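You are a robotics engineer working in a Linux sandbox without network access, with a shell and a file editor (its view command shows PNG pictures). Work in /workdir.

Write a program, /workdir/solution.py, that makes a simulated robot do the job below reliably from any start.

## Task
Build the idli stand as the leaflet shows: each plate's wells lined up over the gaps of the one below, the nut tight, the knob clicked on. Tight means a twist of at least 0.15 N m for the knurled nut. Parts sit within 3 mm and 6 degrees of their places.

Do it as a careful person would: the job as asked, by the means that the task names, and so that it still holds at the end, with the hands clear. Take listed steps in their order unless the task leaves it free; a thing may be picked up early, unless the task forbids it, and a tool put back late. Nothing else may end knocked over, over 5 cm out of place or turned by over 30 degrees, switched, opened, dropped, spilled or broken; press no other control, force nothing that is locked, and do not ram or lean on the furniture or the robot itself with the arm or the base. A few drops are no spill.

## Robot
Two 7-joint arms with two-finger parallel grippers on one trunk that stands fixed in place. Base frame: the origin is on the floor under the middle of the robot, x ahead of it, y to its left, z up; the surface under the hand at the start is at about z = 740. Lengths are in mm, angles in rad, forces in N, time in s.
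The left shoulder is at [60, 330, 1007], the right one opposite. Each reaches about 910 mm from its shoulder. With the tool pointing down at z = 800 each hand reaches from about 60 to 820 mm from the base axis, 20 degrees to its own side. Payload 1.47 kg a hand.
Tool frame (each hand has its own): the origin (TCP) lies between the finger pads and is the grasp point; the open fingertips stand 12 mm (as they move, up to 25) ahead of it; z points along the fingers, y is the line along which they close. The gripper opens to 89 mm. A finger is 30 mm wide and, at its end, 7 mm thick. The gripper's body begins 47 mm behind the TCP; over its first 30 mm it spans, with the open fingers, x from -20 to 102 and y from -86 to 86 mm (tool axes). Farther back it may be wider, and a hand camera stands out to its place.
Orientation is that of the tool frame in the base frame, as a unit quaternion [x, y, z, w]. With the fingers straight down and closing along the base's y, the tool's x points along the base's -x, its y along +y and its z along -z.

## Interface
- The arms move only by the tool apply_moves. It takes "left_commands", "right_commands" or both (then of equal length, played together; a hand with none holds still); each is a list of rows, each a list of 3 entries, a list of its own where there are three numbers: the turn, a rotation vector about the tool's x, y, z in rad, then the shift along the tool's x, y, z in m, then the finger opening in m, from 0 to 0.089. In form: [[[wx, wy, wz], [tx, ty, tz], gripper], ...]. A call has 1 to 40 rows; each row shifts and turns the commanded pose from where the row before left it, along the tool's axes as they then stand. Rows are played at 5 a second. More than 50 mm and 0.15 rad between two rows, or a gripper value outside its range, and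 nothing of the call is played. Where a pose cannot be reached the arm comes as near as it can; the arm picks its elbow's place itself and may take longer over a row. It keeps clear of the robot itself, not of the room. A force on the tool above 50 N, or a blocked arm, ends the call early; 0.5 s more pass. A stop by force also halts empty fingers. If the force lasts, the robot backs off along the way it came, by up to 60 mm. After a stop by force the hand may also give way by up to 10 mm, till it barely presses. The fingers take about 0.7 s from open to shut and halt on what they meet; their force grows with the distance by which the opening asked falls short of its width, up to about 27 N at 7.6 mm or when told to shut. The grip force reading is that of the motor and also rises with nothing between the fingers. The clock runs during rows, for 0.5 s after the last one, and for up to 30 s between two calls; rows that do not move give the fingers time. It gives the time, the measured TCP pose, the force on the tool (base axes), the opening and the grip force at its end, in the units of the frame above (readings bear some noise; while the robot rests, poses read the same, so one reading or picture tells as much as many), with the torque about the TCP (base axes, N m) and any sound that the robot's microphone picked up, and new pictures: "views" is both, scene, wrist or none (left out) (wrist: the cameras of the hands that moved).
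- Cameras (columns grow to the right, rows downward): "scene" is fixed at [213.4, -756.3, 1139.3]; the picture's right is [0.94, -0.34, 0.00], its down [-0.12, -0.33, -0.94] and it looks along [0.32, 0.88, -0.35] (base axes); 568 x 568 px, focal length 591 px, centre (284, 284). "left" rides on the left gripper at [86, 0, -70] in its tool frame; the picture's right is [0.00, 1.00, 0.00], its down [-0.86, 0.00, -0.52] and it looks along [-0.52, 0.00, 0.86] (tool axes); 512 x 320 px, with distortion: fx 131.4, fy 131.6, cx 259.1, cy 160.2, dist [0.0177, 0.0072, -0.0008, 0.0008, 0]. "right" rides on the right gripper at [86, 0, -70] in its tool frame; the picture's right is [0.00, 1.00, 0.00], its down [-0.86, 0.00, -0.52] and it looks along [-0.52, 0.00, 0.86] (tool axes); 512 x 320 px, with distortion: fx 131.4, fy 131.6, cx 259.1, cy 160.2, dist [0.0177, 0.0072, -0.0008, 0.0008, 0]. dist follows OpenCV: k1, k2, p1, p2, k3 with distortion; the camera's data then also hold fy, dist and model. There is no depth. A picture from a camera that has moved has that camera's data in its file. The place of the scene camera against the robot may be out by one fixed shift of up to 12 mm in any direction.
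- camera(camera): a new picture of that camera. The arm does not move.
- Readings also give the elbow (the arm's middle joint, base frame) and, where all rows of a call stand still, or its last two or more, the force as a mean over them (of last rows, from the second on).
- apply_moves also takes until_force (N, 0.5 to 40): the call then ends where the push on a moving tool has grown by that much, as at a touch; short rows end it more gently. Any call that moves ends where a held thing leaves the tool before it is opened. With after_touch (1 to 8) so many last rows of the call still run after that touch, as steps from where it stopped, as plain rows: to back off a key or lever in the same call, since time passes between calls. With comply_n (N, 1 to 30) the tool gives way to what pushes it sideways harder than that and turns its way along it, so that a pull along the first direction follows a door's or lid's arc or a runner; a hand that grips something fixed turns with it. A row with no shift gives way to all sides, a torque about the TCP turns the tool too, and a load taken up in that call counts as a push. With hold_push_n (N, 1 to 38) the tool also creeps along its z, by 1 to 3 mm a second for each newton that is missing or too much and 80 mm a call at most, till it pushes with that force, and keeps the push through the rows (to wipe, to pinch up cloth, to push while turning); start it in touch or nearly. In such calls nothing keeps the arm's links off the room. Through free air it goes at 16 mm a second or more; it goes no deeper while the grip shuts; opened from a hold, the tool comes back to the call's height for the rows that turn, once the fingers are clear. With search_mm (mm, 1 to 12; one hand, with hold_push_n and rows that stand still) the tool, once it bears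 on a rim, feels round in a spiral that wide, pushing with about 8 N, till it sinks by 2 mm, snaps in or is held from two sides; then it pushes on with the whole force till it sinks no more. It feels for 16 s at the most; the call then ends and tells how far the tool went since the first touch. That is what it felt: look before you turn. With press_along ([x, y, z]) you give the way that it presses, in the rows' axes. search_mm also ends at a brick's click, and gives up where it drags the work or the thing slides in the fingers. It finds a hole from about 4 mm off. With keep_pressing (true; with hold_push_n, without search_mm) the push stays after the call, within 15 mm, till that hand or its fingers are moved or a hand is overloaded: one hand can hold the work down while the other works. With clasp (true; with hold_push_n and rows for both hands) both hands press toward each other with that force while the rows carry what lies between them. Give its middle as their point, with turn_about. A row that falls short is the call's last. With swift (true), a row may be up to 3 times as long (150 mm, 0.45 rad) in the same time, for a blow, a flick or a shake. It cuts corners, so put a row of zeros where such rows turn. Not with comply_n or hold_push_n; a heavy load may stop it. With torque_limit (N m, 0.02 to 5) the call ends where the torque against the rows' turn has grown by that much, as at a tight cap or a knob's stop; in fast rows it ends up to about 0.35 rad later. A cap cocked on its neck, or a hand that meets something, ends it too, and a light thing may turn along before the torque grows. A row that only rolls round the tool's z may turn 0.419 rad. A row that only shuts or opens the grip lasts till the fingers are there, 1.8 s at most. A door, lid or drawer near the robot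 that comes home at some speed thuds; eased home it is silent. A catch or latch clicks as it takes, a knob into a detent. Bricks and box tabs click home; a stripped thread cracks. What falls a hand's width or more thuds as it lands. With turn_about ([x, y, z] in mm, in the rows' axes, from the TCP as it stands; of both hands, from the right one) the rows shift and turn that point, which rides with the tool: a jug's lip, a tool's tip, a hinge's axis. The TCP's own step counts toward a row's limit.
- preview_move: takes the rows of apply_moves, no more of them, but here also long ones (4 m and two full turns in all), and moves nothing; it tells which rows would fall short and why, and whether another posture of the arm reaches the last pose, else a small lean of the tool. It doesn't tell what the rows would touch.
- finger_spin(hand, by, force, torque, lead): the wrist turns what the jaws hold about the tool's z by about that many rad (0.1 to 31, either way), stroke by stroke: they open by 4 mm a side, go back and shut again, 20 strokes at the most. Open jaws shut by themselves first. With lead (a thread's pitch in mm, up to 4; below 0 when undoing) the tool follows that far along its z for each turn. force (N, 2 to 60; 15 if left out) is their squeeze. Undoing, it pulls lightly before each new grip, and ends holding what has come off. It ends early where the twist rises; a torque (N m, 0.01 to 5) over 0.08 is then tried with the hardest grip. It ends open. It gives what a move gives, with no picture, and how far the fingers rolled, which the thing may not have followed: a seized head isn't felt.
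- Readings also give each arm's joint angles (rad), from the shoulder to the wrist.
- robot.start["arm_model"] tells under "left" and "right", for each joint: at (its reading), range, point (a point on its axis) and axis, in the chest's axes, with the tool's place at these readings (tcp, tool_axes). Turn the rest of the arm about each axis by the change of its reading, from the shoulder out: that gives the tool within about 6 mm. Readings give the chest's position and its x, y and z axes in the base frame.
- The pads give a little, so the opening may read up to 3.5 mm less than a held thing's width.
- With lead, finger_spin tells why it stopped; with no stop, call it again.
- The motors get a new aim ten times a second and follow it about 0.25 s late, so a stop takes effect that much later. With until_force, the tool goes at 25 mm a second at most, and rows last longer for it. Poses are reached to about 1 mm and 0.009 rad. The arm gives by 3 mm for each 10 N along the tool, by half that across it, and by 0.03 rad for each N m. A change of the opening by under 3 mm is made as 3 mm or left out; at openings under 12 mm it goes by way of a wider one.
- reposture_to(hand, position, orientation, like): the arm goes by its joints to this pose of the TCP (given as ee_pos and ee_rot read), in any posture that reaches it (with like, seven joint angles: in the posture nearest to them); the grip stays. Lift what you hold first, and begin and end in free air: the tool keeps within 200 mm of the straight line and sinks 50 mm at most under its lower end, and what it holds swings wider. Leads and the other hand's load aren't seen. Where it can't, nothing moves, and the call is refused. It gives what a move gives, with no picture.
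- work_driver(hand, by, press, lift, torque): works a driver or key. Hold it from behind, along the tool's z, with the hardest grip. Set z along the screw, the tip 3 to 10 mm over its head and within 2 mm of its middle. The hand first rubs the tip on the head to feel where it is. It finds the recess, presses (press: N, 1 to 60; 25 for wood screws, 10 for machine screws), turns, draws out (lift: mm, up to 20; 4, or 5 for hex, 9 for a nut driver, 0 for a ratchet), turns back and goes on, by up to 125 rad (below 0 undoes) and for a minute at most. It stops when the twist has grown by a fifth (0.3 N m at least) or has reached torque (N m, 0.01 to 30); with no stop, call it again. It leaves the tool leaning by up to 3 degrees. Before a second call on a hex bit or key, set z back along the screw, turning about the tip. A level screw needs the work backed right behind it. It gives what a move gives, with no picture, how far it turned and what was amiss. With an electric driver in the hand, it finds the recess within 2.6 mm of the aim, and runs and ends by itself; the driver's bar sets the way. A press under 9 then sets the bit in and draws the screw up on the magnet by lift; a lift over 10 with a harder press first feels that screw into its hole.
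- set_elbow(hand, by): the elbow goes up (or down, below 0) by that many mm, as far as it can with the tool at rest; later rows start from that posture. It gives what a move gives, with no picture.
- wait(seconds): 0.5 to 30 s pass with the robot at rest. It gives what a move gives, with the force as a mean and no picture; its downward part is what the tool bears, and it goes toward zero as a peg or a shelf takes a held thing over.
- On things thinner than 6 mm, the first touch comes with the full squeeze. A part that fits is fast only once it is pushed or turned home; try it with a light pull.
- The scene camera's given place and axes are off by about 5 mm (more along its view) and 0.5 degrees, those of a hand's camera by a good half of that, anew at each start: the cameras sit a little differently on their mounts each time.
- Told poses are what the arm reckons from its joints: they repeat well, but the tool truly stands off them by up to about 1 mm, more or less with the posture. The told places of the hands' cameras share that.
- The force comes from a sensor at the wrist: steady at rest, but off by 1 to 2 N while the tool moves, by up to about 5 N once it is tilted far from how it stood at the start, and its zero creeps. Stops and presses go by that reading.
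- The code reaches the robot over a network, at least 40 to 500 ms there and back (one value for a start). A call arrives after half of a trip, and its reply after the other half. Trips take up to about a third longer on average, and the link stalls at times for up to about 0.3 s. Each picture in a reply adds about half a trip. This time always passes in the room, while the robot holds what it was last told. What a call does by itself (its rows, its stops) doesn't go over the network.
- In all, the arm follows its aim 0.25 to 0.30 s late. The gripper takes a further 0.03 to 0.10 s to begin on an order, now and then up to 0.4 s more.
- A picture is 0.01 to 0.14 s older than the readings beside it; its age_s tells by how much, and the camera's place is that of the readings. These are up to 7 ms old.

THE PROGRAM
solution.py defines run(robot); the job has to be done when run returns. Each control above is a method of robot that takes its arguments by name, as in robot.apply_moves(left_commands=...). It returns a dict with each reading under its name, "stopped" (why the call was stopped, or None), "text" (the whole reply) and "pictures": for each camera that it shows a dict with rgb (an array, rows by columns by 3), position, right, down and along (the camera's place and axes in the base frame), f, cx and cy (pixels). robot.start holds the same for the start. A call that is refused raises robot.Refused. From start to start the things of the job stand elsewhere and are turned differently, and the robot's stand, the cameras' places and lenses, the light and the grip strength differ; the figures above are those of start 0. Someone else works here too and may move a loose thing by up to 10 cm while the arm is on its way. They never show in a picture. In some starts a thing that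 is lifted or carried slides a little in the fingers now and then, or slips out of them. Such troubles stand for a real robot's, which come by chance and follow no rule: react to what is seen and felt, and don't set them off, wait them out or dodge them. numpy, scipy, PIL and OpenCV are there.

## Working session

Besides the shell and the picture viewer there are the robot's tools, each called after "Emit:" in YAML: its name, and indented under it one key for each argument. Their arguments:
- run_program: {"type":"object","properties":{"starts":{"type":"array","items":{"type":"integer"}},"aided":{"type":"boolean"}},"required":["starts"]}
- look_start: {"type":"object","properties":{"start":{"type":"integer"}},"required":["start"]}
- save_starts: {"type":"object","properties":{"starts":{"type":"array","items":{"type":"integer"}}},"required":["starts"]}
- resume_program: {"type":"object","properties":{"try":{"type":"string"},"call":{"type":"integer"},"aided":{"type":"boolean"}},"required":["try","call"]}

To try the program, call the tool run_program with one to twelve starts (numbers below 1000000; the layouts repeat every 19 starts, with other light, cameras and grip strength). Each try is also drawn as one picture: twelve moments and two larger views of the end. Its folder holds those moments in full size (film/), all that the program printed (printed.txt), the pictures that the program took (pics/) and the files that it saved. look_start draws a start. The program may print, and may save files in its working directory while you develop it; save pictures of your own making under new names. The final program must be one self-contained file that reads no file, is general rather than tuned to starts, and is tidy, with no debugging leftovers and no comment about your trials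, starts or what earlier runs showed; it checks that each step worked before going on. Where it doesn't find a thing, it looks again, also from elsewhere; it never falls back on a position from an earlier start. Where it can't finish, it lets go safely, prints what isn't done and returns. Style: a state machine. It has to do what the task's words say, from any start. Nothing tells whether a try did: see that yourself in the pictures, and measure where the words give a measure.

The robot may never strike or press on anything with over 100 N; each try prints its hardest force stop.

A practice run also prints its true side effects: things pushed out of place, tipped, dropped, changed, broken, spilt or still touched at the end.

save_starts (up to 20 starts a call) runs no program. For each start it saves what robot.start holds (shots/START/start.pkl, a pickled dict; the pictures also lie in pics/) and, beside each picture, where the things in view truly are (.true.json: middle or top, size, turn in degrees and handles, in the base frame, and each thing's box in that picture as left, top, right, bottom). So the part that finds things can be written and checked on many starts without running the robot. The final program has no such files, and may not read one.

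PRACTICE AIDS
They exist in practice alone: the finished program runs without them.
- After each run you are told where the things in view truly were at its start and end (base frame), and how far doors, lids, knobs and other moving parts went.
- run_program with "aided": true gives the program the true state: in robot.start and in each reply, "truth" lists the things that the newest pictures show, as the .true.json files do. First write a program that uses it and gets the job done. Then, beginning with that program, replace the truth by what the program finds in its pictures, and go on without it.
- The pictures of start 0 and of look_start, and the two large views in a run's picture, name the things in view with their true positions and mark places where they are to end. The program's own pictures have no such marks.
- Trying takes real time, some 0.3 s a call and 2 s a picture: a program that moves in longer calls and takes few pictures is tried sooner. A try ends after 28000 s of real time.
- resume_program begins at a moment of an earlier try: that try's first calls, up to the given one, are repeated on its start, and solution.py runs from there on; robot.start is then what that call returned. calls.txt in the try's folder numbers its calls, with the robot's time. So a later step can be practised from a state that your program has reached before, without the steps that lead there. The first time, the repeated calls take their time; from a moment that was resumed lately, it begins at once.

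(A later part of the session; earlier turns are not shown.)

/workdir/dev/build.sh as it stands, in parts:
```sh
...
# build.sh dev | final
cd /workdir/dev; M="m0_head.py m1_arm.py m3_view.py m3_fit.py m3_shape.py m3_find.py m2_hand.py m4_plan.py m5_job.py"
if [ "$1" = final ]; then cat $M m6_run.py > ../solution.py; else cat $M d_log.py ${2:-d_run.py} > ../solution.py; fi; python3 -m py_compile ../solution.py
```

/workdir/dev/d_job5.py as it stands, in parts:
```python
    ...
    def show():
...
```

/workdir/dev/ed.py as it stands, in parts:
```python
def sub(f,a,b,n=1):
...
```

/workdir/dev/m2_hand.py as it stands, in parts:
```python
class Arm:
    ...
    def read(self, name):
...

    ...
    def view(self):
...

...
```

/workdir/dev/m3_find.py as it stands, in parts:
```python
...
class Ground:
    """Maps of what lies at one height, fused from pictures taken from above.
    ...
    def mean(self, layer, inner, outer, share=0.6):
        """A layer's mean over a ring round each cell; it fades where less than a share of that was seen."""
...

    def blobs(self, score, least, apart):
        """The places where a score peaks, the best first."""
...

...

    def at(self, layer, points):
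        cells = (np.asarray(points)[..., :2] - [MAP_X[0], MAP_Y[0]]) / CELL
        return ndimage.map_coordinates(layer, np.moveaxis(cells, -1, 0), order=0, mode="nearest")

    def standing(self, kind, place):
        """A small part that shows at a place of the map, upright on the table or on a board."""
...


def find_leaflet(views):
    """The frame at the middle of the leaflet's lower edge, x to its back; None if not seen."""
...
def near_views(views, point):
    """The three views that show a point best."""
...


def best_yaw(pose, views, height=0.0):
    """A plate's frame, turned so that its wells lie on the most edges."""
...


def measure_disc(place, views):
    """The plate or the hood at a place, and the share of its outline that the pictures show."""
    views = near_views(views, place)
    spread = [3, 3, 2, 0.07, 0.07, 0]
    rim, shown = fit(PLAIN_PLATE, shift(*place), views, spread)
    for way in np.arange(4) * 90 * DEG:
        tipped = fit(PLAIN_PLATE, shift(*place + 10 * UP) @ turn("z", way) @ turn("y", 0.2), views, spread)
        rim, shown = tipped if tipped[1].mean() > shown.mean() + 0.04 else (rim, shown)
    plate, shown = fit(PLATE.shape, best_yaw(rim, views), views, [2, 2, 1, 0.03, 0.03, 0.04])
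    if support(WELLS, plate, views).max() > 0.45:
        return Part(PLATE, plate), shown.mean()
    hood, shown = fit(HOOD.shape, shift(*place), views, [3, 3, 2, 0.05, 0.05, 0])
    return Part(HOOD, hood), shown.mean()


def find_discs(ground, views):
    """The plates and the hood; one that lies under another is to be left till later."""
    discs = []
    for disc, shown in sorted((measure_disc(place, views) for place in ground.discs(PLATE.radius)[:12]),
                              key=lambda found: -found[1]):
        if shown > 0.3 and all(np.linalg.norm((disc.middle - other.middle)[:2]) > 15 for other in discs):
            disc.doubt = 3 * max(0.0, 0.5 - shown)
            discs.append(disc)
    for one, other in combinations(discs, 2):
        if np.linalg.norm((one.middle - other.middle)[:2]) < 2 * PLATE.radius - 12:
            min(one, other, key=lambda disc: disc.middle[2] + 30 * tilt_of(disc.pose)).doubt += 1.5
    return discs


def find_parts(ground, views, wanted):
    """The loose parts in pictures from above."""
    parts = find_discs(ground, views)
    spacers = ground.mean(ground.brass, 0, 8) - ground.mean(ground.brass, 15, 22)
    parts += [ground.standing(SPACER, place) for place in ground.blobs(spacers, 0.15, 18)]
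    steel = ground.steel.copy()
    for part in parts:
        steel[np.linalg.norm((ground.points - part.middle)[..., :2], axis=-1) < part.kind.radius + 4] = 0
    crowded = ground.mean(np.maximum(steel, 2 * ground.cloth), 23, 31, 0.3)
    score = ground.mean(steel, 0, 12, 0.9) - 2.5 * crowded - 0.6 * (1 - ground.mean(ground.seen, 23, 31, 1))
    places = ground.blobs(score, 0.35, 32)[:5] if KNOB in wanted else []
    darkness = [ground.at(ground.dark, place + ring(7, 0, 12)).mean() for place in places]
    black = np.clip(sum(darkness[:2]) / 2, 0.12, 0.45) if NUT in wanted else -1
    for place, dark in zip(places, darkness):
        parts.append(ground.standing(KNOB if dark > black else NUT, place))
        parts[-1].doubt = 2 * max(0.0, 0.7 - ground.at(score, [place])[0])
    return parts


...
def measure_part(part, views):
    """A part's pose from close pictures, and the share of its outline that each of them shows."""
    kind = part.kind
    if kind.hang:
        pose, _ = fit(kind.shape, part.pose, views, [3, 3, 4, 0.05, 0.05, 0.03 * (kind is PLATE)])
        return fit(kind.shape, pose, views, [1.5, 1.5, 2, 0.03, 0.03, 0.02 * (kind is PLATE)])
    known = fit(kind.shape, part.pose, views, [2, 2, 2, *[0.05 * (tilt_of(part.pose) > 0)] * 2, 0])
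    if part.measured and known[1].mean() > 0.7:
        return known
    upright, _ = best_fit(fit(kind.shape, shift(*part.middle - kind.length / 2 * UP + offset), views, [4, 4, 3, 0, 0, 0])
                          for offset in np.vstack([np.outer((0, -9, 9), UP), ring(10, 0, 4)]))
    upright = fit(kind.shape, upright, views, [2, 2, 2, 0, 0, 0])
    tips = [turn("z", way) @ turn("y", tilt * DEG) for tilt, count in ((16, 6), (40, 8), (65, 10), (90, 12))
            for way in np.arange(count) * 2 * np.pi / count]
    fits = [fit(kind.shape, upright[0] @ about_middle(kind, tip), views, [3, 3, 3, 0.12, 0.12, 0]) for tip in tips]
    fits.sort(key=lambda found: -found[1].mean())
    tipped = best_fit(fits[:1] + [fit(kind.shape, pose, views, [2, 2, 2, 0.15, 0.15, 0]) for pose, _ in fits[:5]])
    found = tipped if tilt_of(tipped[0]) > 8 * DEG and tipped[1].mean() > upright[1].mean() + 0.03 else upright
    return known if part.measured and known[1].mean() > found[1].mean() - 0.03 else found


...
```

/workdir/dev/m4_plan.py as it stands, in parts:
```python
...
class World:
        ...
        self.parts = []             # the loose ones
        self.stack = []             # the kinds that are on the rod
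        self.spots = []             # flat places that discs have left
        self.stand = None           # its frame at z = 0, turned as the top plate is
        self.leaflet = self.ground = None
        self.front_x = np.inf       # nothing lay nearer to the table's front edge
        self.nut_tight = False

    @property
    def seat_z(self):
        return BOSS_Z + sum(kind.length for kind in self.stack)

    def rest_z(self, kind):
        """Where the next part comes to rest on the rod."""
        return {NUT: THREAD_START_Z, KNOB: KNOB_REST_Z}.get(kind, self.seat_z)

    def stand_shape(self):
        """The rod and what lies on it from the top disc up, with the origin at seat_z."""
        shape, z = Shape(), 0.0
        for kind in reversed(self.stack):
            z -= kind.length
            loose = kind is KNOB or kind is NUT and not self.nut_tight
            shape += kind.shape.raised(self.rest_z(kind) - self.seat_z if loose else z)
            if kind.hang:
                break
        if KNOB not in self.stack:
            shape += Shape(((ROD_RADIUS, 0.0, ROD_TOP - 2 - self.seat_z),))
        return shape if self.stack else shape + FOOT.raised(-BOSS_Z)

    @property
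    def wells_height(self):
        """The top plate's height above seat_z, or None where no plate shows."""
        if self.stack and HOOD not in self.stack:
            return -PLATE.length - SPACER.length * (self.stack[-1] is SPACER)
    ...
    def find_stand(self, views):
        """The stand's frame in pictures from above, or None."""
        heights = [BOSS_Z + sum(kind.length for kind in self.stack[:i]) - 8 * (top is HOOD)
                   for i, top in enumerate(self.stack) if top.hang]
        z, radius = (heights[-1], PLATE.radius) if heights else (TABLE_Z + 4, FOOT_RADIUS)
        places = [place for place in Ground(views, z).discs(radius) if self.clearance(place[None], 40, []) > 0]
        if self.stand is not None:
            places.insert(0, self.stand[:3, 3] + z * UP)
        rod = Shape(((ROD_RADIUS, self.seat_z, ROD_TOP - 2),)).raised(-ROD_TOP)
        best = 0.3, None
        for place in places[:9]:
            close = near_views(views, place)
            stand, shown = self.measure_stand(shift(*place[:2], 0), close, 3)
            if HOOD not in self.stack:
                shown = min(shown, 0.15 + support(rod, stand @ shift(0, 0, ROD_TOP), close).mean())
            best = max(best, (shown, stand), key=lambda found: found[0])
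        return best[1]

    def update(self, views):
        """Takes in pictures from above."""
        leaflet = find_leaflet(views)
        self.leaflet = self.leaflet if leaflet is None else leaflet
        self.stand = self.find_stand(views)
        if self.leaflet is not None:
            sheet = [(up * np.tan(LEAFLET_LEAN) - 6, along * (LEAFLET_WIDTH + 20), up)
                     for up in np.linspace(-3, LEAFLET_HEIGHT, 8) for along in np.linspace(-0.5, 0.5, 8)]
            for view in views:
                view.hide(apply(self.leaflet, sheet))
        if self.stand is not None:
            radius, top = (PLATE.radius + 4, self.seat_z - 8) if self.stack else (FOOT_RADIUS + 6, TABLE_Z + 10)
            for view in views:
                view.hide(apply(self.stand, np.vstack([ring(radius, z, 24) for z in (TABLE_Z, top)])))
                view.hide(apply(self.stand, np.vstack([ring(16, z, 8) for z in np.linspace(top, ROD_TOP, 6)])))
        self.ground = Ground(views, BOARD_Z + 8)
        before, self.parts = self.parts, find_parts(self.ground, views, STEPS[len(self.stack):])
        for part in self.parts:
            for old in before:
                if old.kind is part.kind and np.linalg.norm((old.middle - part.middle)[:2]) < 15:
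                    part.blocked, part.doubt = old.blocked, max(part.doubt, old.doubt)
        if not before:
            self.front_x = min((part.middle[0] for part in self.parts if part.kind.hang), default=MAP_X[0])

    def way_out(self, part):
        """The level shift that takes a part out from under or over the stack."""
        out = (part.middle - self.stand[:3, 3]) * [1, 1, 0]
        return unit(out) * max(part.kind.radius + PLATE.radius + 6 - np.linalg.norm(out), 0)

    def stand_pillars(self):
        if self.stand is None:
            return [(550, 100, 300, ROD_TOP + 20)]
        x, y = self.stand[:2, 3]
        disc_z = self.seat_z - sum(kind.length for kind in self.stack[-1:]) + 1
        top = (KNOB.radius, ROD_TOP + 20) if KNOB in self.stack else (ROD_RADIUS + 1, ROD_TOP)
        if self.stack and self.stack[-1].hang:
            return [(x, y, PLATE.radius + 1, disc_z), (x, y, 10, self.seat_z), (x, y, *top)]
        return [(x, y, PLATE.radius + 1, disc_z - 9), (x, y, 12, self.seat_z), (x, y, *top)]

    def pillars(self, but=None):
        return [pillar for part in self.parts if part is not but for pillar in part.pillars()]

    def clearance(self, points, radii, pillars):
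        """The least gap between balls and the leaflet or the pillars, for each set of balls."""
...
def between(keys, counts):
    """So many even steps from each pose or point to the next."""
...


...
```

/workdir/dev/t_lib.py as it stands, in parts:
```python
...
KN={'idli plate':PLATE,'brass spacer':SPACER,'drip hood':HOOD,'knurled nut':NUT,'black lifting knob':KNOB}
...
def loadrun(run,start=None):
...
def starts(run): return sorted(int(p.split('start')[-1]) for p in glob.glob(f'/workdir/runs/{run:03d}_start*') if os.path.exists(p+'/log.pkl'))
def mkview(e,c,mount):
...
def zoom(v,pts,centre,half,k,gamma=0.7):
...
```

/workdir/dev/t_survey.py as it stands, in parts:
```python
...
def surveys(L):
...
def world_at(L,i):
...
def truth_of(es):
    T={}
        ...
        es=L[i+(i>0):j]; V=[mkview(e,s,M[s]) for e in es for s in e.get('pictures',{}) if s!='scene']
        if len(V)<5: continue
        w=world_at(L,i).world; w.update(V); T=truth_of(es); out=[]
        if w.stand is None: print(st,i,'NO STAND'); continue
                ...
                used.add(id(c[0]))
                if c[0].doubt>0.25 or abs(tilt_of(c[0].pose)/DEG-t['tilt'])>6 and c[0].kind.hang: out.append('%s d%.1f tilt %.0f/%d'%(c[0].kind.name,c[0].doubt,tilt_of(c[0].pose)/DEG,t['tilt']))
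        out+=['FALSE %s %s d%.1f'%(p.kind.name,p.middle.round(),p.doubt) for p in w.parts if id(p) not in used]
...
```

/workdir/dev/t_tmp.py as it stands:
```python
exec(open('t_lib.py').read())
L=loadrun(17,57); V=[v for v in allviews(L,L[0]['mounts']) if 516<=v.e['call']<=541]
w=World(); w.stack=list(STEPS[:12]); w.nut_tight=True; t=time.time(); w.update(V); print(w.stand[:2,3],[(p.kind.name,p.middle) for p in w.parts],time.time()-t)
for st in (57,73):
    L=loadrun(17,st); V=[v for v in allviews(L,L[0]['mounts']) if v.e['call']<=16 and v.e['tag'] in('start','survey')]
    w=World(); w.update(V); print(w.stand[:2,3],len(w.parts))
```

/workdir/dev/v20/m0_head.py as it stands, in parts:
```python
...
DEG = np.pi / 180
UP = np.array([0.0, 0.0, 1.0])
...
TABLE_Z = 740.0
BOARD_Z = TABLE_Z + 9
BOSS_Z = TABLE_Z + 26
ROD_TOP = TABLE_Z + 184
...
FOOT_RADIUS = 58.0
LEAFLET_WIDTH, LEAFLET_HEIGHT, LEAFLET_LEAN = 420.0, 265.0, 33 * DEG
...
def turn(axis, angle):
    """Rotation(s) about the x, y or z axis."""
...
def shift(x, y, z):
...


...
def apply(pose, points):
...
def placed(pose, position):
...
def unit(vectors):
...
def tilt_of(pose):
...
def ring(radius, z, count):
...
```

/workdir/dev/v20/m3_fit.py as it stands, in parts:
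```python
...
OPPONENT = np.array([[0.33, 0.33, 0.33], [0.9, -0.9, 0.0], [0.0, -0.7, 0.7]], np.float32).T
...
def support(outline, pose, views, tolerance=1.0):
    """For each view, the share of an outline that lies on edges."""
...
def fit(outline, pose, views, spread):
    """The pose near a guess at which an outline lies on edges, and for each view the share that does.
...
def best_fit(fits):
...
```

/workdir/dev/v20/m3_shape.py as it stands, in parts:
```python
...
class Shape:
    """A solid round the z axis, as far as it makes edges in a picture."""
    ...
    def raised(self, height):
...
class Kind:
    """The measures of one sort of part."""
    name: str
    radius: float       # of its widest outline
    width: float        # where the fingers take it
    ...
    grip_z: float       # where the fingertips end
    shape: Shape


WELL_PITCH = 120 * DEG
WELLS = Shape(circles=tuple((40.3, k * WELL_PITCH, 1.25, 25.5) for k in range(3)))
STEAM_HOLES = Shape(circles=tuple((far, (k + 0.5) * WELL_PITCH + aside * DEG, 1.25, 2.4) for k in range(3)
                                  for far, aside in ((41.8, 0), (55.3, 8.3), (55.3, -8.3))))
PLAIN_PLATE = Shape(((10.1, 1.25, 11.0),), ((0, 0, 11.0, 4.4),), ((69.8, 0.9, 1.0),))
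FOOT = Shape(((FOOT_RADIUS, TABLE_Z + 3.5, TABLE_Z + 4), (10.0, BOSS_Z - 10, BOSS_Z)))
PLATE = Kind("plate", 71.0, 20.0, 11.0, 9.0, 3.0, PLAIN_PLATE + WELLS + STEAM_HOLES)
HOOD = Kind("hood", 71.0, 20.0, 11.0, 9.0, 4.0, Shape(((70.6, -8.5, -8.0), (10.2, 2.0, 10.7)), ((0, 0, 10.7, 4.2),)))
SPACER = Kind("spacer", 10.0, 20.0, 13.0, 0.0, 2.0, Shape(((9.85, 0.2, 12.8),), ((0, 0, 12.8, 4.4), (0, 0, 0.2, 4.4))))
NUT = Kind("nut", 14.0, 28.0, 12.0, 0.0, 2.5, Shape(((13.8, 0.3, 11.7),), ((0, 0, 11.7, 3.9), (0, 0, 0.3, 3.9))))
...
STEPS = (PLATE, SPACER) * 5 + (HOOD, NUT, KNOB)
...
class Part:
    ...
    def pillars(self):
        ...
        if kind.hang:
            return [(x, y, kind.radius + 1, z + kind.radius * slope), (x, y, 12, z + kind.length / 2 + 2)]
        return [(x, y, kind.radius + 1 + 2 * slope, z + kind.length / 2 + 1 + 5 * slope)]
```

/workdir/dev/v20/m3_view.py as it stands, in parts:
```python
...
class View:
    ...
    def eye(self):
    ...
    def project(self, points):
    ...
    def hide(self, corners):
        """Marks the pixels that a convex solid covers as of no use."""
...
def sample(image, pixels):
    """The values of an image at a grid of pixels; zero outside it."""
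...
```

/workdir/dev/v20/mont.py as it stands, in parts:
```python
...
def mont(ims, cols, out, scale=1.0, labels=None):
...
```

View /tmp/m.png

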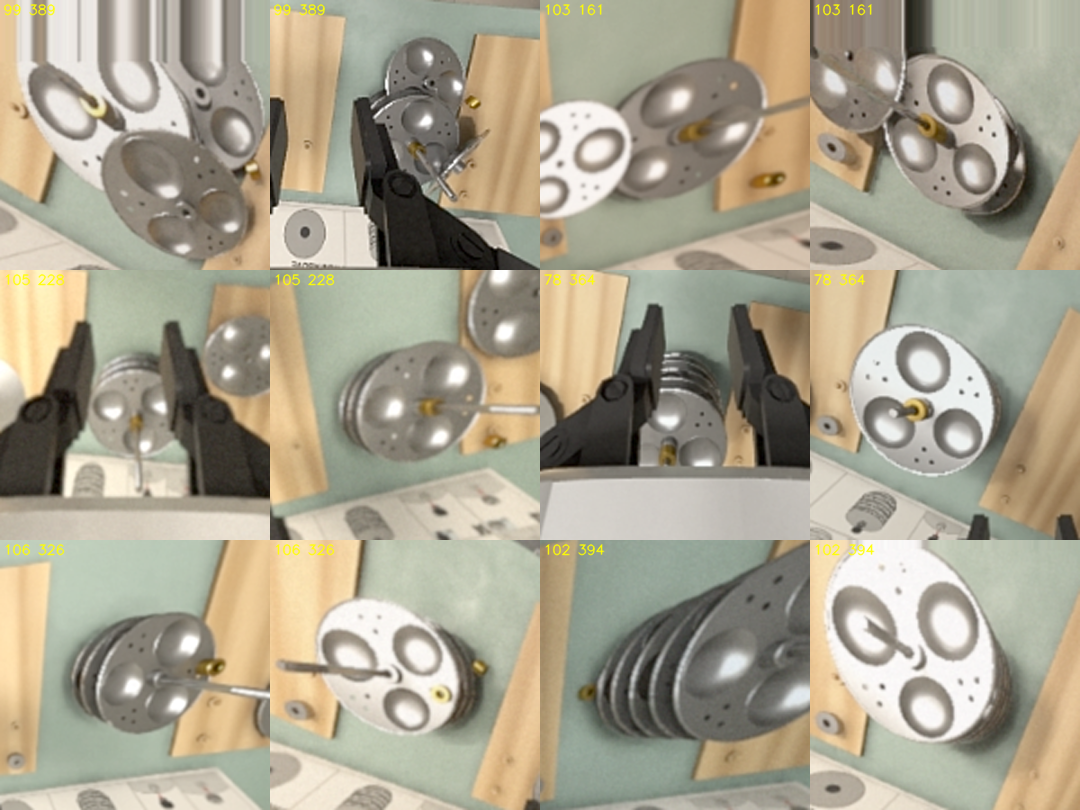

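```bash
cd /workdir/dev; cat > x_rims.py <<'EOF'
VOXEL = 5.0


def edge_planes(view, points):
    """For points in space, the planes in which a picture shows edges through them, as 3 x 3 tensors."""
    colour = view.rgb @ OPPONENT / (cv2.blur(view.rgb.mean(2), (7, 7))[..., None] + 25)
    slopes = np.stack(np.gradient(colour, axis=(1, 0)), -1)
    tensor = cv2.GaussianBlur((np.swapaxes(slopes, -1, -2) @ slopes).reshape(*colour.shape[:2], 4), (0, 0), 0.8)
    tensor *= (cv2.erode(view.open, np.ones((5, 5))) / (tensor[..., 0] + tensor[..., 3] + 0.04 ** 2))[..., None]
    pixels = view.project(points).astype(np.float32)
    moves = np.stack(np.gradient(pixels, axis=(0, 1, 2)), -1)
    moves /= np.linalg.norm(moves, axis=(-1, -2), keepdims=True) + 1e-6
    seen = sample(tensor, pixels.reshape(len(pixels), -1, 2)).reshape(*points.shape[:3], 2, 2)
    return 2 * np.swapaxes(moves, -1, -2) @ seen @ moves


def leaning_rims(views, stand, free):
    """The likeliest poses of discs that rest round the stand at any tilt; free tells where there is air."""
    across, reach = np.arange(-58, 59) * VOXEL, int(PLATE.radius / VOXEL) + 1
    points = stand[:3, 3] + np.stack(np.meshgrid(across, across, TABLE_Z + VOXEL * np.arange(36), indexing="ij"), -1)
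    planes = sum(edge_planes(view, points) for view in views) * free(points)[..., None, None] / len(views)
    planes = np.ascontiguousarray(planes.reshape(*points.shape[:3], 9), np.float32)
    rim, found, width = ring(PLATE.radius - 1, 0, 24), [], len(across) - 2 * reach
    for tilt in np.arange(0, 82, 9) * DEG:
        count = int(40 * np.sin(tilt)) + 1
        for pose in turn("z", np.arange(count) * 2 * np.pi / count) @ turn("y", tilt):
            cells = np.rint(apply(pose, rim) / VOXEL).astype(int)
            middle = np.array([reach, reach, -cells[:, 2].min()])
            score = 0.0
            for (i, j, k), way in zip(middle + cells, apply(pose, unit(np.cross(UP, rim)))):
                score += planes[i:i + width, j:j + width, k:k + 7] @ (np.eye(3) - 2.5 * np.outer(way, way)).ravel().astype(np.float32)
            score[np.hypot(across[reach:-reach, None], across[reach:-reach]) < 55] = 0
            peaks = np.argwhere((score == ndimage.maximum_filter(score, 9)) & (score > 0.6 * score.max()))
            found += [(score[tuple(cell)] / len(rim), placed(pose, points[tuple(middle + cell)])) for cell in peaks]
    best = []
    for score, pose in sorted(found, key=lambda entry: -entry[0]):
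        if len(best) < 8 and all(np.linalg.norm((pose - other)[:3, 3]) + 70 * np.linalg.norm((pose - other)[:3, 2]) > 35 for _, other in best):
            best.append((score, pose))
    return best
EOF
cat > t_rims.py <<'EOF'
from t_survey import *
exec(open('x_rims.py').read())
CASES=[(21,95,40),(21,95,218),(21,95,385),(21,99,98),(21,99,389),(21,100,306),(21,103,161),(21,103,343),(21,104,153),(21,104,363),(21,104,529),(21,105,228),(21,106,411),(21,107,30),(21,107,386),(21,112,312),(20,78,364),(20,90,337)]
def case(run,st,c):
    L=loadrun(run,st); M=L[0]['mounts']; i,j=[s for s in surveys(L) if s[0]>=c][0]; w=world_at(L,i).world
    return w,[mkview(e,s,M[s]) for e in L[i+1:j] for s in e.get('pictures',{}) if s!='scene'],truth_of(L[i+1:j])
if __name__=='__main__':
  for run,st,c in CASES:
    w,V,T=case(run,st,c); t0=time.time()
    free=lambda p:w.clearance(p[...,None,:],0,[])>0
    B=leaning_rims(V,w.stand,free); t1=time.time()-t0; out=[]
    for t in T:
        d=np.array(t['centre'])-w.stand[:3,3]
        if KN[t['name']].hang and np.hypot(*d[:2])>6 and np.abs(d[:2]).max()<215:
            m=[(n,s,p) for n,(s,p) in enumerate(B) if np.linalg.norm(p[:3,3]-t['centre'])<16]
            out.append('t%d: '%t['tilt']+('#%d %.2f e%.0f t%.0f'%(m[0][0],m[0][1],np.linalg.norm(m[0][2][:3,3]-t['centre']),tilt_of(m[0][2])/DEG) if m else 'MISS'))
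    print(st,c,'%.0fs'%t1,out,[round(float(s),2) for s,p in B[:6]],flush=True)
EOF
python3 t_rims.py
```

```text
95 40 4s ['t0: #0 0.53 e4 t0', 't5: #1 0.45 e4 t0'] [0.53, 0.45, 0.33, 0.32, 0.32, 0.31]
95 218 4s ['t19: #0 0.56 e4 t18', 't5: #1 0.41 e3 t0'] [0.56, 0.41, 0.4, 0.4, 0.4, 0.39]
95 385 4s ['t16: #3 0.24 e7 t18', 't4: MISS', 't161: #0 0.42 e4 t18'] [0.42, 0.29, 0.25, 0.24, 0.24, 0.23]
99 98 5s ['t18: #0 0.48 e5 t18'] [0.48, 0.33, 0.33, 0.31, 0.3, 0.29]
99 389 5s ['t46: #1 0.30 e5 t45', 't18: #0 0.36 e4 t18'] [0.36, 0.3, 0.29, 0.29, 0.28, 0.28]
100 306 4s ['t44: #0 0.45 e7 t45'] [0.45, 0.31, 0.31, 0.3, 0.29, 0.28]
103 161 5s ['t163: #0 0.42 e1 t18'] [0.42, 0.3, 0.25, 0.25, 0.25, 0.25]
103 343 4s ['t35: #3 0.27 e6 t36', 't160: #0 0.38 e3 t18'] [0.38, 0.33, 0.3, 0.27, 0.27, 0.26]
104 153 4s ['t19: #1 0.29 e7 t18'] [0.29, 0.29, 0.24, 0.23, 0.23, 0.22]
104 363 4s ['t21: #0 0.33 e8 t18', 't17: #1 0.31 e4 t18'] [0.33, 0.31, 0.27, 0.26, 0.25, 0.25]
104 529 4s ['t29: #0 0.53 e4 t36', 't15: MISS'] [0.53, 0.44, 0.34, 0.33, 0.32, 0.32]
105 228 4s ['t180: #0 0.50 e2 t0'] [0.5, 0.29, 0.29, 0.28, 0.27, 0.26]
106 411 4s ['t32: #0 0.66 e5 t36'] [0.66, 0.51, 0.41, 0.38, 0.37, 0.37]
107 30 4s ['t7: #1 0.43 e6 t9', 't9: #0 0.46 e5 t9'] [0.46, 0.43, 0.33, 0.31, 0.31, 0.29]
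107 386 4s ['t29: #0 0.44 e5 t36'] [0.44, 0.36, 0.35, 0.33, 0.31, 0.31]
112 312 4s ['t180: #0 0.44 e4 t0'] [0.44, 0.29, 0.26, 0.24, 0.24, 0.23]
78 364 4s [] [0.25, 0.24, 0.23, 0.23, 0.22, 0.21]
90 337 4s ['t35: MISS'] [0.26, 0.26, 0.24, 0.24, 0.23, 0.23]
```

```bash
cd /workdir/dev; cat > /tmp/v.py <<'EOF'
from t_rims import *
w,V,T=case(20,90,337); print(w.stand[:3,3],w.leaflet[:3,3],[(t['name'],t['centre'],t['tilt']) for t in T if 'hood' in t['name']])
mont([zoom(v,[],np.array([755,213,789.]),70,2) for v in V],4,'/tmp/m.png',scale=0.9)
EOF
PYTHONPATH=. python3 /tmp/v.py
```

```text
Traceback (most recent call last):
  File "/tmp/v.py", line 1, in <module>
    from t_rims import *
  File "/workdir/dev/t_rims.py", line 1, in <module>
    from t_survey import *
  File "/workdir/dev/t_survey.py", line 2, in <module>
    from t_lib import *
  File "/workdir/dev/t_lib.py", line 2, in <module>
    from mont import mont
  File "/workdir/dev/mont.py", line 1, in <module>
    import sys, pickle, numpy as np, cv2
ModuleNotFoundError: No module named 'cv2'
```

View /tmp/m.png

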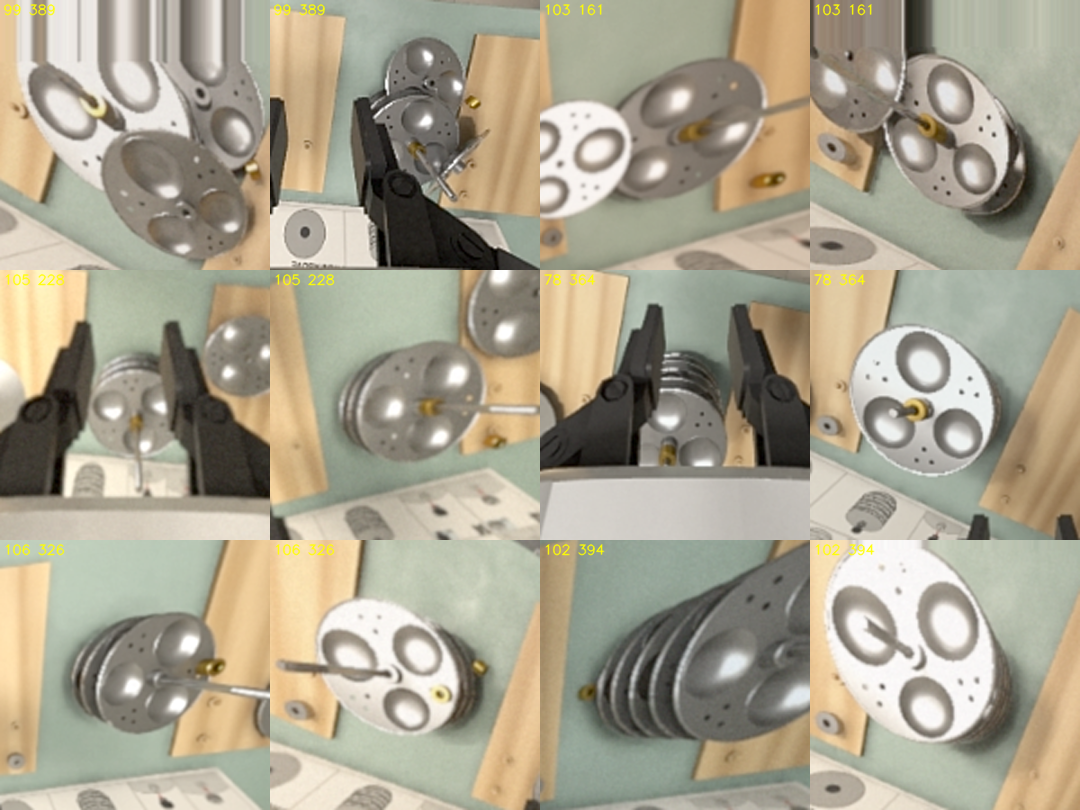

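```bash
cd /workdir/dev; cp /tmp/v.py t_tmp.py; python3 t_tmp.py
```

```text
[645.1 167.3   0. ] [810. 210. 743.] [('drip hood', [755.0, 213.0, 789.0], 35)]
```

View /tmp/m.png

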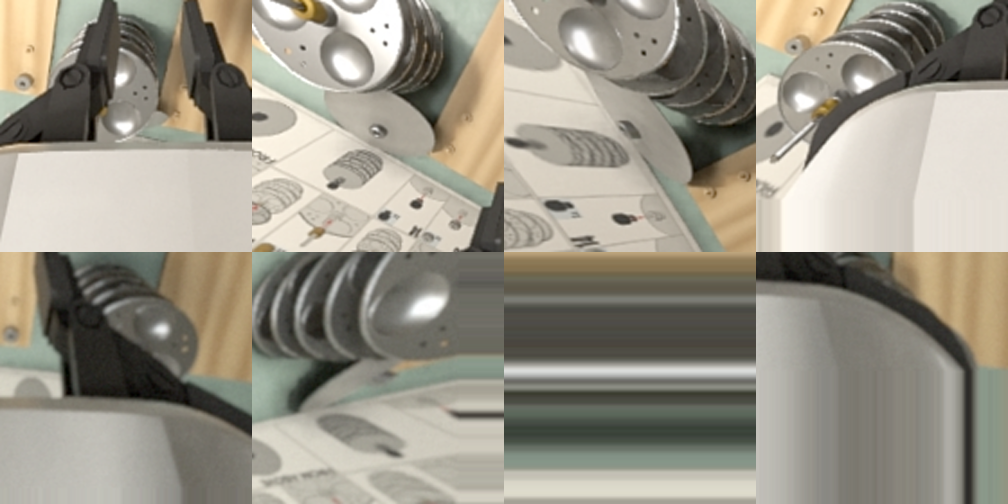

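```bash
cd /workdir/dev; cat > t_tmp.py <<'EOF'
from t_survey import *
HUB=Shape(((10.1,2.0,11.0),),((0,0,11.0,4.3),))
up=[];W=[]
for run,sts in ((21,starts(21)),(20,[78,94,81,86])):
  for st in sts:
    L=loadrun(run,st); M=L[0]['mounts']
    for i,e in enumerate(L):
      if e['tag']=='grasp' and L[i+1]['tag']=='carry' and e['extra']['kind'] in('plate','hood'):
        s=list(e['pictures'])[0]; j=max(k for k in range(i) if L[k]['tag']=='approach'); W.append((e['extra']['kind'],round(e[s+'_wrist_force'][2]-L[j][s+'_wrist_force'][2],1)))
      for f in e.get('fits',[]):
        if f[0]!='part' or e['extra']['kind'] not in('plate','hood'): continue
        P,sh=f[2]; es=[x for x in L[i-4:i+1] if x.get('pictures') and x['tag']=='approach'][-len(sh):]
        V=[mkview(x,list(x['pictures'])[0],M[list(x['pictures'])[0]]) for x in es]
        ts=[t for x in es for t in x.get('truth') or [] if t['name'] in KN and KN[t['name']].hang]
        t=min(ts,key=lambda t:np.linalg.norm(t['centre']-P[:3,3]))
        if np.linalg.norm(t['centre']-P[:3,3])>25: continue
        h=fit(HUB,P,V,[1,1,1,0,0,0])[1]
        if t['tilt']>90 or t['tilt']>14: print(st,e['call'],e['extra']['kind'],t['tilt'],'%.0f'%(tilt_of(P)/DEG),(100*sh).round(),(100*h).round())
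        else: up.append((round(100*h.mean()),round(100*sh.mean()),st,e['call']))
print(len(up),sorted(up)[:10],sorted(up)[len(up)//2]); print(sorted(W)[::6])
EOF
python3 t_tmp.py
```

```text
95 415 plate 161 19 [64. 49.] [20. 19.]
95 416 plate 161 19 [62. 49. 44.] [20. 19. 34.]
95 429 plate 161 20 [50. 59.] [20. 24.]
95 430 plate 161 20 [50. 58. 38.] [18. 24. 22.]
99 417 plate 18 15 [71. 70.] [81. 45.]
99 418 plate 18 16 [70. 70. 58.] [81. 45. 73.]
104 511 plate 22 22 [71. 74.] [72. 77.]
104 512 plate 22 22 [71. 73. 72.] [72. 76. 66.]
104 555 plate 29 29 [69. 78.] [51. 67.]
104 556 plate 29 29 [69. 77. 72.] [50. 67. 62.]
105 259 plate 180 1 [47. 49.] [17. 18.]
105 260 plate 180 1 [47. 49. 39.] [22. 22. 16.]
105 296 plate 180 0 [48. 48.] [21. 23.]
105 297 plate 180 0 [48. 47. 39.] [19. 18. 32.]
107 414 plate 29 25 [38. 28.] [35. 26.]
112 348 plate 180 1 [54. 59.] [27. 28.]
112 349 plate 180 0 [53. 59. 47.] [26. 29. 24.]
112 379 plate 180 1 [64. 75.] [27. 22.]
112 380 plate 180 1 [63. 74. 63.] [19. 30. 36.]
78 387 hood 180 8 [27. 27.] [19. 12.]
78 408 hood 180 5 [30. 24.] [7. 2.]
78 436 hood 180 4 [34. 33.] [ 6. 11.]
78 473 hood 180 6 [25. 32.] [17. 11.]
78 497 hood 180 7 [26. 17.] [24. 24.]
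78 524 hood 180 2 [40. 36.] [6. 6.]
78 555 hood 180 1 [47. 55.] [ 7. 11.]
78 556 hood 180 1 [46. 55. 48.] [ 7. 11.  9.]
169 [(37, 46, 94, 186), (38, 55, 103, 24), (39, 55, 108, 141), (40, 55, 105, 32), (42, 56, 108, 186), (42, 59, 103, 23), (44, 57, 95, 245), (44, 58, 105, 31), (45, 55, 86, 371), (45, 59, 108, 140)] (66, 67, 86, 314)
[('hood', -1.6), ('plate', -1.5), ('plate', -1.4), ('plate', -1.3), ('plate', -1.3), ('plate', -1.2), ('plate', -1.2), ('plate', -1.1), ('plate', -1.1), ('plate', -1.0), ('plate', -1.0), ('plate', -0.9), ('plate', -0.9), ('plate', -0.8)]
```

```bash
cd /workdir/dev; cat > /tmp/e4.py <<'EOF'
import sys; sys.path.insert(0,'.')
from ed import *
f='m3_shape.py'
sub(f,'''    shape: Shape

''','''    shape: Shape
    rim_z: float = 0.0  # of a disc
    underside: Shape = Shape()

''')
between(f,'PLAIN_PLATE = Shape(','SPACER = Kind(','''HUB = Shape(((10.1, 1.6, 10.9),), ((0, 0, 10.9, 4.3),))
RIM = Shape(beads=((70.0, 0.0, 0.8),))
PLATE_FACE = Shape(beads=((69.8, 0.9, 1.0),)) + WELLS + STEAM_HOLES
FOOT = Shape(((FOOT_RADIUS, TABLE_Z + 3.5, TABLE_Z + 4), (10.0, BOSS_Z - 10, BOSS_Z)))

PLATE = Kind("plate", 71.0, 20.0, 11.0, 9.0, 3.0, HUB + PLATE_FACE, 0.9, PLATE_FACE)
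HOOD = Kind("hood", 71.0, 20.0, 11.0, 9.0, 4.0, HUB + Shape(((70.6, -8.5, -8.0),)), -8.3, RIM.raised(-8.3))
''')
between(f,'    @property\n    def lowest(self):','    def pillars','''    @property
    def lowest(self):
        kind = self.kind
        rims = [ring(radius, z, 16) for radius, *ends in kind.shape.cylinders for z in ends]
        if kind is PLATE:
            rims += [ring(40, -kind.hang, 16), ring(kind.radius, 0, 16)]
        return apply(self.pose, np.vstack(rims))[:, 2].min()

    @property
    def overturned(self):
        return self.pose[2, 2] < 0

    @property
    def rim(self):
        """The frame in the middle of a disc's rim, with z on its upper side."""
        return self.pose @ shift(0, 0, self.kind.rim_z) @ turn("x", np.pi * self.overturned)

''')
sub(f,'''            return [(x, y, kind.radius + 1, z + kind.radius * slope), (x, y, 12, z + kind.length / 2 + 2)]''',
'''            return [(x, y, kind.radius + 1, z + kind.radius * slope + 15 * self.overturned),
                    (x, y, 12, z + kind.length / 2 + 2)]''')
f='m3_find.py'
between(f,'def measure_disc(place, views):','    for one, other in combinations(discs','''def measure_disc(guesses, views):
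    """The plate or the hood near the best guess at its rim, and the share of its outline that the pictures show."""
    views = near_views(views, guesses[0][:3, 3])
    rims = [fit(RIM, guess, views, [3, 3, 4, 0.07, 0.07, 0]) for guess in guesses]
    rim, _ = max(rims, key=lambda found: found[1].mean() - 0.1 * tilt_of(found[0]))
    plate, shown = fit(PLATE.shape, best_yaw(rim @ shift(0, 0, -PLATE.rim_z), views), views, [2, 2, 1, 0.03, 0.03, 0.04])
    if support(WELLS, plate, views).max() > 0.45:
        return Part(PLATE, plate), shown.mean()
    hood, shown = fit(HOOD.shape, rim @ shift(0, 0, -HOOD.rim_z), views, [2, 2, 2, 0.04, 0.04, 0])
    return Part(HOOD, hood), shown.mean()


def edge_planes(view, points):
    """For a grid in space, the planes in which a picture shows edges through it, as 3 x 3 tensors."""
    colour = view.rgb @ OPPONENT / (cv2.blur(view.rgb.mean(2), (7, 7))[..., None] + 25)
    slopes = np.stack(np.gradient(colour, axis=(1, 0)), -1)
    tensor = cv2.GaussianBlur((np.swapaxes(slopes, -1, -2) @ slopes).reshape(*colour.shape[:2], 4), (0, 0), 0.8)
    tensor *= (cv2.erode(view.open, np.ones((5, 5))) / (tensor[..., 0] + tensor[..., 3] + 0.04 ** 2))[..., None]
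    pixels = view.project(points).astype(np.float32)
    moves = np.stack(np.gradient(pixels, axis=(0, 1, 2)), -1)
    moves /= np.linalg.norm(moves, axis=(-1, -2), keepdims=True) + 1e-6
    seen = sample(tensor, pixels.reshape(len(pixels), -1, 2)).reshape(*points.shape[:3], 2, 2)
    return np.swapaxes(moves, -1, -2) @ seen @ moves


def leaning_rims(views, centre, in_air):
    """The likeliest frames for the rim of a disc that rests near the stand, at whatever tilt."""
    step = 5.0
    across, reach = np.arange(-56, 57) * step, int(PLATE.radius / step) + 1
    points = centre + np.stack(np.meshgrid(across, across, TABLE_Z + step * np.arange(36), indexing="ij"), -1)
    planes = sum(edge_planes(view, points) for view in views).reshape(*points.shape[:3], 9) * in_air(points)[..., None]
    rim, inner, found = ring(PLATE.radius - 1, 0, 24), across[reach:-reach], []
    for tilt in np.arange(0, 82, 9) * DEG:
        for pose in turn("z", np.linspace(0, 2 * np.pi, int(40 * np.sin(tilt)) + 1, endpoint=False)) @ turn("y", tilt):
            cells = np.rint(apply(pose, rim) / step).astype(int)
            first = np.array([reach, reach, -cells[:, 2].min()])
            score = sum(planes[i:i + len(inner), j:j + len(inner), k:k + 7]
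                        @ (np.eye(3) - 2.5 * np.outer(way, way)).astype(np.float32).ravel()
                        for (i, j, k), way in zip(first + cells, apply(pose, unit(np.cross(UP, rim)))))
            score[np.hypot(inner[:, None], inner) < 55] = 0
            for cell in np.argwhere((score == ndimage.maximum_filter(score, 9)) & (score > 0.6 * score.max())):
                found.append((score[tuple(cell)], placed(pose, points[tuple(first + cell)])))
    best = []
    for _, pose in sorted(found, key=lambda entry: -entry[0]):
        if len(best) < 6 and all(np.linalg.norm((pose - other)[:3, 2:] * [70, 1]) > 25 for other in best):
            best.append(pose)
    return best


def find_discs(ground, views, fallen):
    """The plates and the hood, some known already; one that lies under another is to be left till later."""
    discs, tips = [], [shift(0, 0, 10) @ turn("z", way * DEG) @ turn("y", 0.2) for way in (0, 90, 180, 270)]
    flat = [measure_disc([shift(*place) @ guess for guess in [np.eye(4), shift(0, 0, -8)] + tips], views)
            for place in ground.discs(PLATE.radius)[:12]]
    for disc, shown in sorted(flat + fallen, key=lambda found: -found[1]):
        if shown > 0.3 and all(np.linalg.norm(disc.middle - other.middle) > 18 + 80 * max(0.0, 0.55 - shown) for other in discs):
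            disc.doubt = 3 * max(0.0, 0.5 - shown)
            discs.append(disc)
''')
sub(f,'''def find_parts(ground, views, wanted):
    """The loose parts in pictures from above."""
    parts = find_discs(ground, views)
    spacers = ground.mean(ground.brass, 0, 8) - ground.mean(ground.brass, 15, 22)
    parts += [ground.standing(SPACER, place) for place in ground.blobs(spacers, 0.15, 18)]
''','''def find_parts(ground, views, wanted, fallen):
    """The loose parts in pictures from above."""
    parts = find_discs(ground, views, fallen)
    parts += [ground.standing(SPACER, place) for place in ground.spots(ground.brass)]
''')
sub(f,'''    def at(self, layer, points):''','''    def spots(self, layer):
        return self.blobs(self.mean(layer, 0, 8) - self.mean(layer, 15, 22), 0.15, 18)

    def at(self, layer, points):''')
between(f,'    if kind.hang:\n        pose, _ = fit(kind.shape, part.pose','    known = fit(','''    if kind.hang:
        def settle(outline, rim):
            pose, _ = fit(outline, rim @ shift(0, 0, -kind.rim_z), views, [3, 3, 4, 0.05, 0.05, 0.03 * (kind is PLATE)])
            return fit(outline, pose, views, [1.5, 1.5, 2, 0.03, 0.03, 0.02 * (kind is PLATE)])

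        upright = settle(kind.shape, part.rim)
        if fit(HUB, upright[0], views, [1, 1, 1, 0, 0, 0])[1].mean() > 0.33:
            return upright
        return best_fit([upright, settle(kind.underside, part.rim @ turn("x", np.pi))])
''')
f='m4_plan.py'
between(f,'    def update(self, views):','        for part in self.parts:\n            for old in before','''    def fallen_discs(self, views):
        """Discs that lie by the stand or lean on it, each with the share of its outline that the pictures show."""
        rims = leaning_rims(views, self.stand[:3, 3], lambda points: self.clearance(points[..., None, :], 0, []) > 0)
        return [(disc, shown) for disc, shown in (measure_disc([rim], views) for rim in rims)
                if shown > 0.42 and self.distance_of(disc) > 50]

    def on_top(self, kind, views):
        """Small parts of a kind that lie on the stack's top disc."""
        floor = self.top_disc[1] - 2
        ground = Ground(views, floor + 8)
        places = ground.spots(ground.brass if kind is SPACER else ground.dark)
        parts = [Part(kind, shift(*place[:2], floor)) for place in places]
        return [part for part in parts if 16 < self.distance_of(part) < PLATE.radius]

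    def update(self, views):
        """Takes in pictures from above."""
        leaflet, wanted, fallen, perched = find_leaflet(views), STEPS[len(self.stack):], [], []
        self.leaflet = self.leaflet if leaflet is None else leaflet
        self.stand = self.find_stand(views)
        if self.stand is not None and self.ground and wanted:
            if wanted[0].hang:
                fallen = self.fallen_discs(views)
            else:
                perched = self.on_top(wanted[0], views)
        if self.leaflet is not None:
            sheet = [(up * np.tan(LEAFLET_LEAN) - 6, along * (LEAFLET_WIDTH + 20), up)
                     for up in np.linspace(-3, LEAFLET_HEIGHT, 8) for along in np.linspace(-0.5, 0.5, 8)]
            for view in views:
                view.hide(apply(self.leaflet, sheet))
        if self.stand is not None:
            solids = [(FOOT_RADIUS + 4, TABLE_Z, TABLE_Z + 6), (16, TABLE_Z, ROD_TOP)]
            solids += [(PLATE.radius + 3, BOSS_Z - 4, self.top_disc[1] + 12 * len(perched))] if self.stack else []
            for view, (radius, *ends) in product(views, solids):
                view.hide(apply(self.stand, np.vstack([ring(radius, z, 24) for z in np.linspace(*ends, 6)])))
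        self.ground = Ground(views, BOARD_Z + 8)
        before, self.parts = self.parts, perched + find_parts(self.ground, views, wanted, fallen)
''')
between(f,'    def way_out(self, part):','    def stand_pillars','''    def distance_of(self, part):
        """How far a part lies from the rod."""
        return np.linalg.norm((part.middle - self.stand[:3, 3])[:2])

    def way_out(self, part):
        """The level shift that takes a part out from under or over the stack."""
        out = unit((part.middle - self.stand[:3, 3]) * [1, 1, 0])
        return out * max(part.kind.radius + PLATE.radius + 6 - self.distance_of(part), 0)

''')
sub(f,'''    def rest_z(self, kind):''','''    @property
    def top_disc(self):
        """The radius and the height of the stand's topmost disc."""
        heights = [BOSS_Z + sum(kind.length for kind in self.stack[:i]) + top.rim_z
                   for i, top in enumerate(self.stack) if top.hang]
        return (PLATE.radius, heights[-1]) if heights else (FOOT_RADIUS, TABLE_Z + 4)

    def rest_z(self, kind):''')
between(f,'        heights = [BOSS_Z + sum(kind.length for kind in self.stack[:i]) - 8','        places = [place for place in Ground','        radius, z = self.top_disc\n')
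sub('t_survey.py',"if c[0].doubt>0.25 or abs(tilt_of(c[0].pose)/DEG-t['tilt'])>6 and c[0].kind.hang:","if c[0].doubt>0.25 or abs(tilt_of(c[0].pose)/DEG-min(t['tilt'],180-t['tilt']))>6 and c[0].kind.hang:")
sub('t_survey.py',"        if len(V)<5: continue\n        w=world_at(L,i).world;","        w=world_at(L,i).world\n        if len(V)<5 or (len(w.stack),w.ground is None) in once: continue\n        once.add((len(w.stack),w.ground is None));")
sub('t_survey.py',"M=L[0]['mounts']\n","M=L[0]['mounts']; once=set()\n")
EOF
python3 /tmp/e4.py; export OMP_NUM_THREADS=1; (python3 t_survey.py 21 95 99 100 101 102 103 > /tmp/a.txt 2>&1 & python3 t_survey.py 21 104 105 106 107 108 112 > /tmp/b.txt 2>&1; wait); cat /tmp/a.txt /tmp/b.txt | cut -c1-260
```

```text
95 40 0 FALSE nut [ 949. -395.  746.] d0.6
95 129 1 MISS spacer [507.0, 117.0, 779.0] tilt 90; FALSE knob [ 863. -409.  756.] d0.5
95 218 2 plate d1.5 tilt 6/5; MISS spacer [510.0, 127.0, 784.0] tilt 94; FALSE hood [499. 121. 794.] d0.2
95 301 3 MISS spacer [513.0, 128.0, 783.0] tilt 94
95 385 4 MISS spacer [560.0, 153.0, 805.0] tilt 173; plate d1.5 tilt 9/4; MISS spacer [515.0, 131.0, 780.0] tilt 92; FALSE knob [ 866. -409.  756.] d0.5
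99 98 2 plate d1.5 tilt 19/18; FALSE plate [509. 179. 806.] d0.0
99 304 5 MISS spacer [672.0, 535.0, 755.0] tilt 0; FALSE spacer [677. 550. 746.] d0.0
99 389 6 plate d3.0 tilt 19/18; MISS spacer [652.0, 130.0, 746.0] tilt 0; FALSE plate [484. 174. 816.] d0.0; FALSE spacer [652. 112. 746.] d0.0
99 514 7 MISS plate [616.0, 201.0, 798.0] tilt 43; MISS spacer [652.0, 130.0, 746.0] tilt 0; FALSE hood [610. 184. 761.] d0.2
100 260 6 FALSE spacer [ 920. -475.  746.] d0.0
103 161 4 FALSE hood [589.  18. 777.] d1.5
103 235 5 FALSE knob [ 848. -419.  756.] d0.6
103 298 6 MISS spacer [640.0, 141.0, 823.0] tilt 1; MISS nut [691.0, -18.0, 755.0] tilt 0; MISS knob [803.0, -283.0, 755.0] tilt 0; FALSE plate [726. 127. 806.] d0.0; FALSE plate [717. 239. 793.] d1.6; FALSE nut [ 816. -307.  746.] d0.0; FALSE knob [683. -21. 
104 153 2 plate d1.5 tilt 1/0; plate d3.0 tilt 21/19; MISS spacer [526.0, -330.0, 759.0] tilt 0; FALSE plate [382. 134. 805.] d0.1; FALSE plate [379.  76. 801.] d1.6; FALSE plate [471. 122. 800.] d3.2; FALSE plate [593. 257. 799.] d1.7; FALSE plate [613. 196. 
104 231 3 nut d0.3 tilt 0/0
104 363 4 plate d1.5 tilt 22/21; plate d1.5 tilt 22/17; nut d0.3 tilt 0/0; FALSE plate [418. 137. 805.] d0.0; FALSE hood [560. 116. 804.] d0.2
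104 440 5 nut d0.3 tilt 0/0
104 529 6 MISS spacer [472.0, 51.0, 824.0] tilt 8; nut d0.3 tilt 0/0; FALSE plate [607. 255. 812.] d0.2
104 575 7 MISS spacer [472.0, 51.0, 823.0] tilt 3; nut d0.3 tilt 0/0
105 228 6 MISS knob [737.0, -373.0, 764.0] tilt 0; FALSE nut [ 756. -400.  746.] d0.0
106 411 6 MISS spacer [612.0, 154.0, 818.0] tilt 8; MISS plate [616.0, 223.0, 788.0] tilt 32; FALSE hood [614. 225. 793.] d0.0; FALSE nut [700. 200. 746.] d0.6
106 464 7 MISS spacer [612.0, 153.0, 819.0] tilt 6
107 305 7 MISS spacer [513.0, 182.0, 839.0] tilt 8
107 386 8 plate d1.5 tilt 29/29; MISS spacer [554.0, 190.0, 749.0] tilt 90; FALSE plate [634.  75. 807.] d1.5; FALSE plate [634. 100. 812.] d0.0
108 158 2 MISS spacer [660.0, 169.0, 775.0] tilt 1; plate d1.5 tilt 1/0; hood d1.5 tilt 1/0; FALSE plate [625. 128. 797.] d0.1; FALSE plate [471. 397. 807.] d0.2
108 244 3 MISS spacer [660.0, 169.0, 775.0] tilt 1; plate d1.5 tilt 0/0; hood d1.5 tilt 1/0
112 22 0 knob d0.3 tilt 0/0
112 312 8 hood d1.5 tilt 0/0; knob d0.3 tilt 0/0; FALSE plate [547. -57. 806.] d0.2; FALSE spacer [ 933. -477.  746.] d0.0
```

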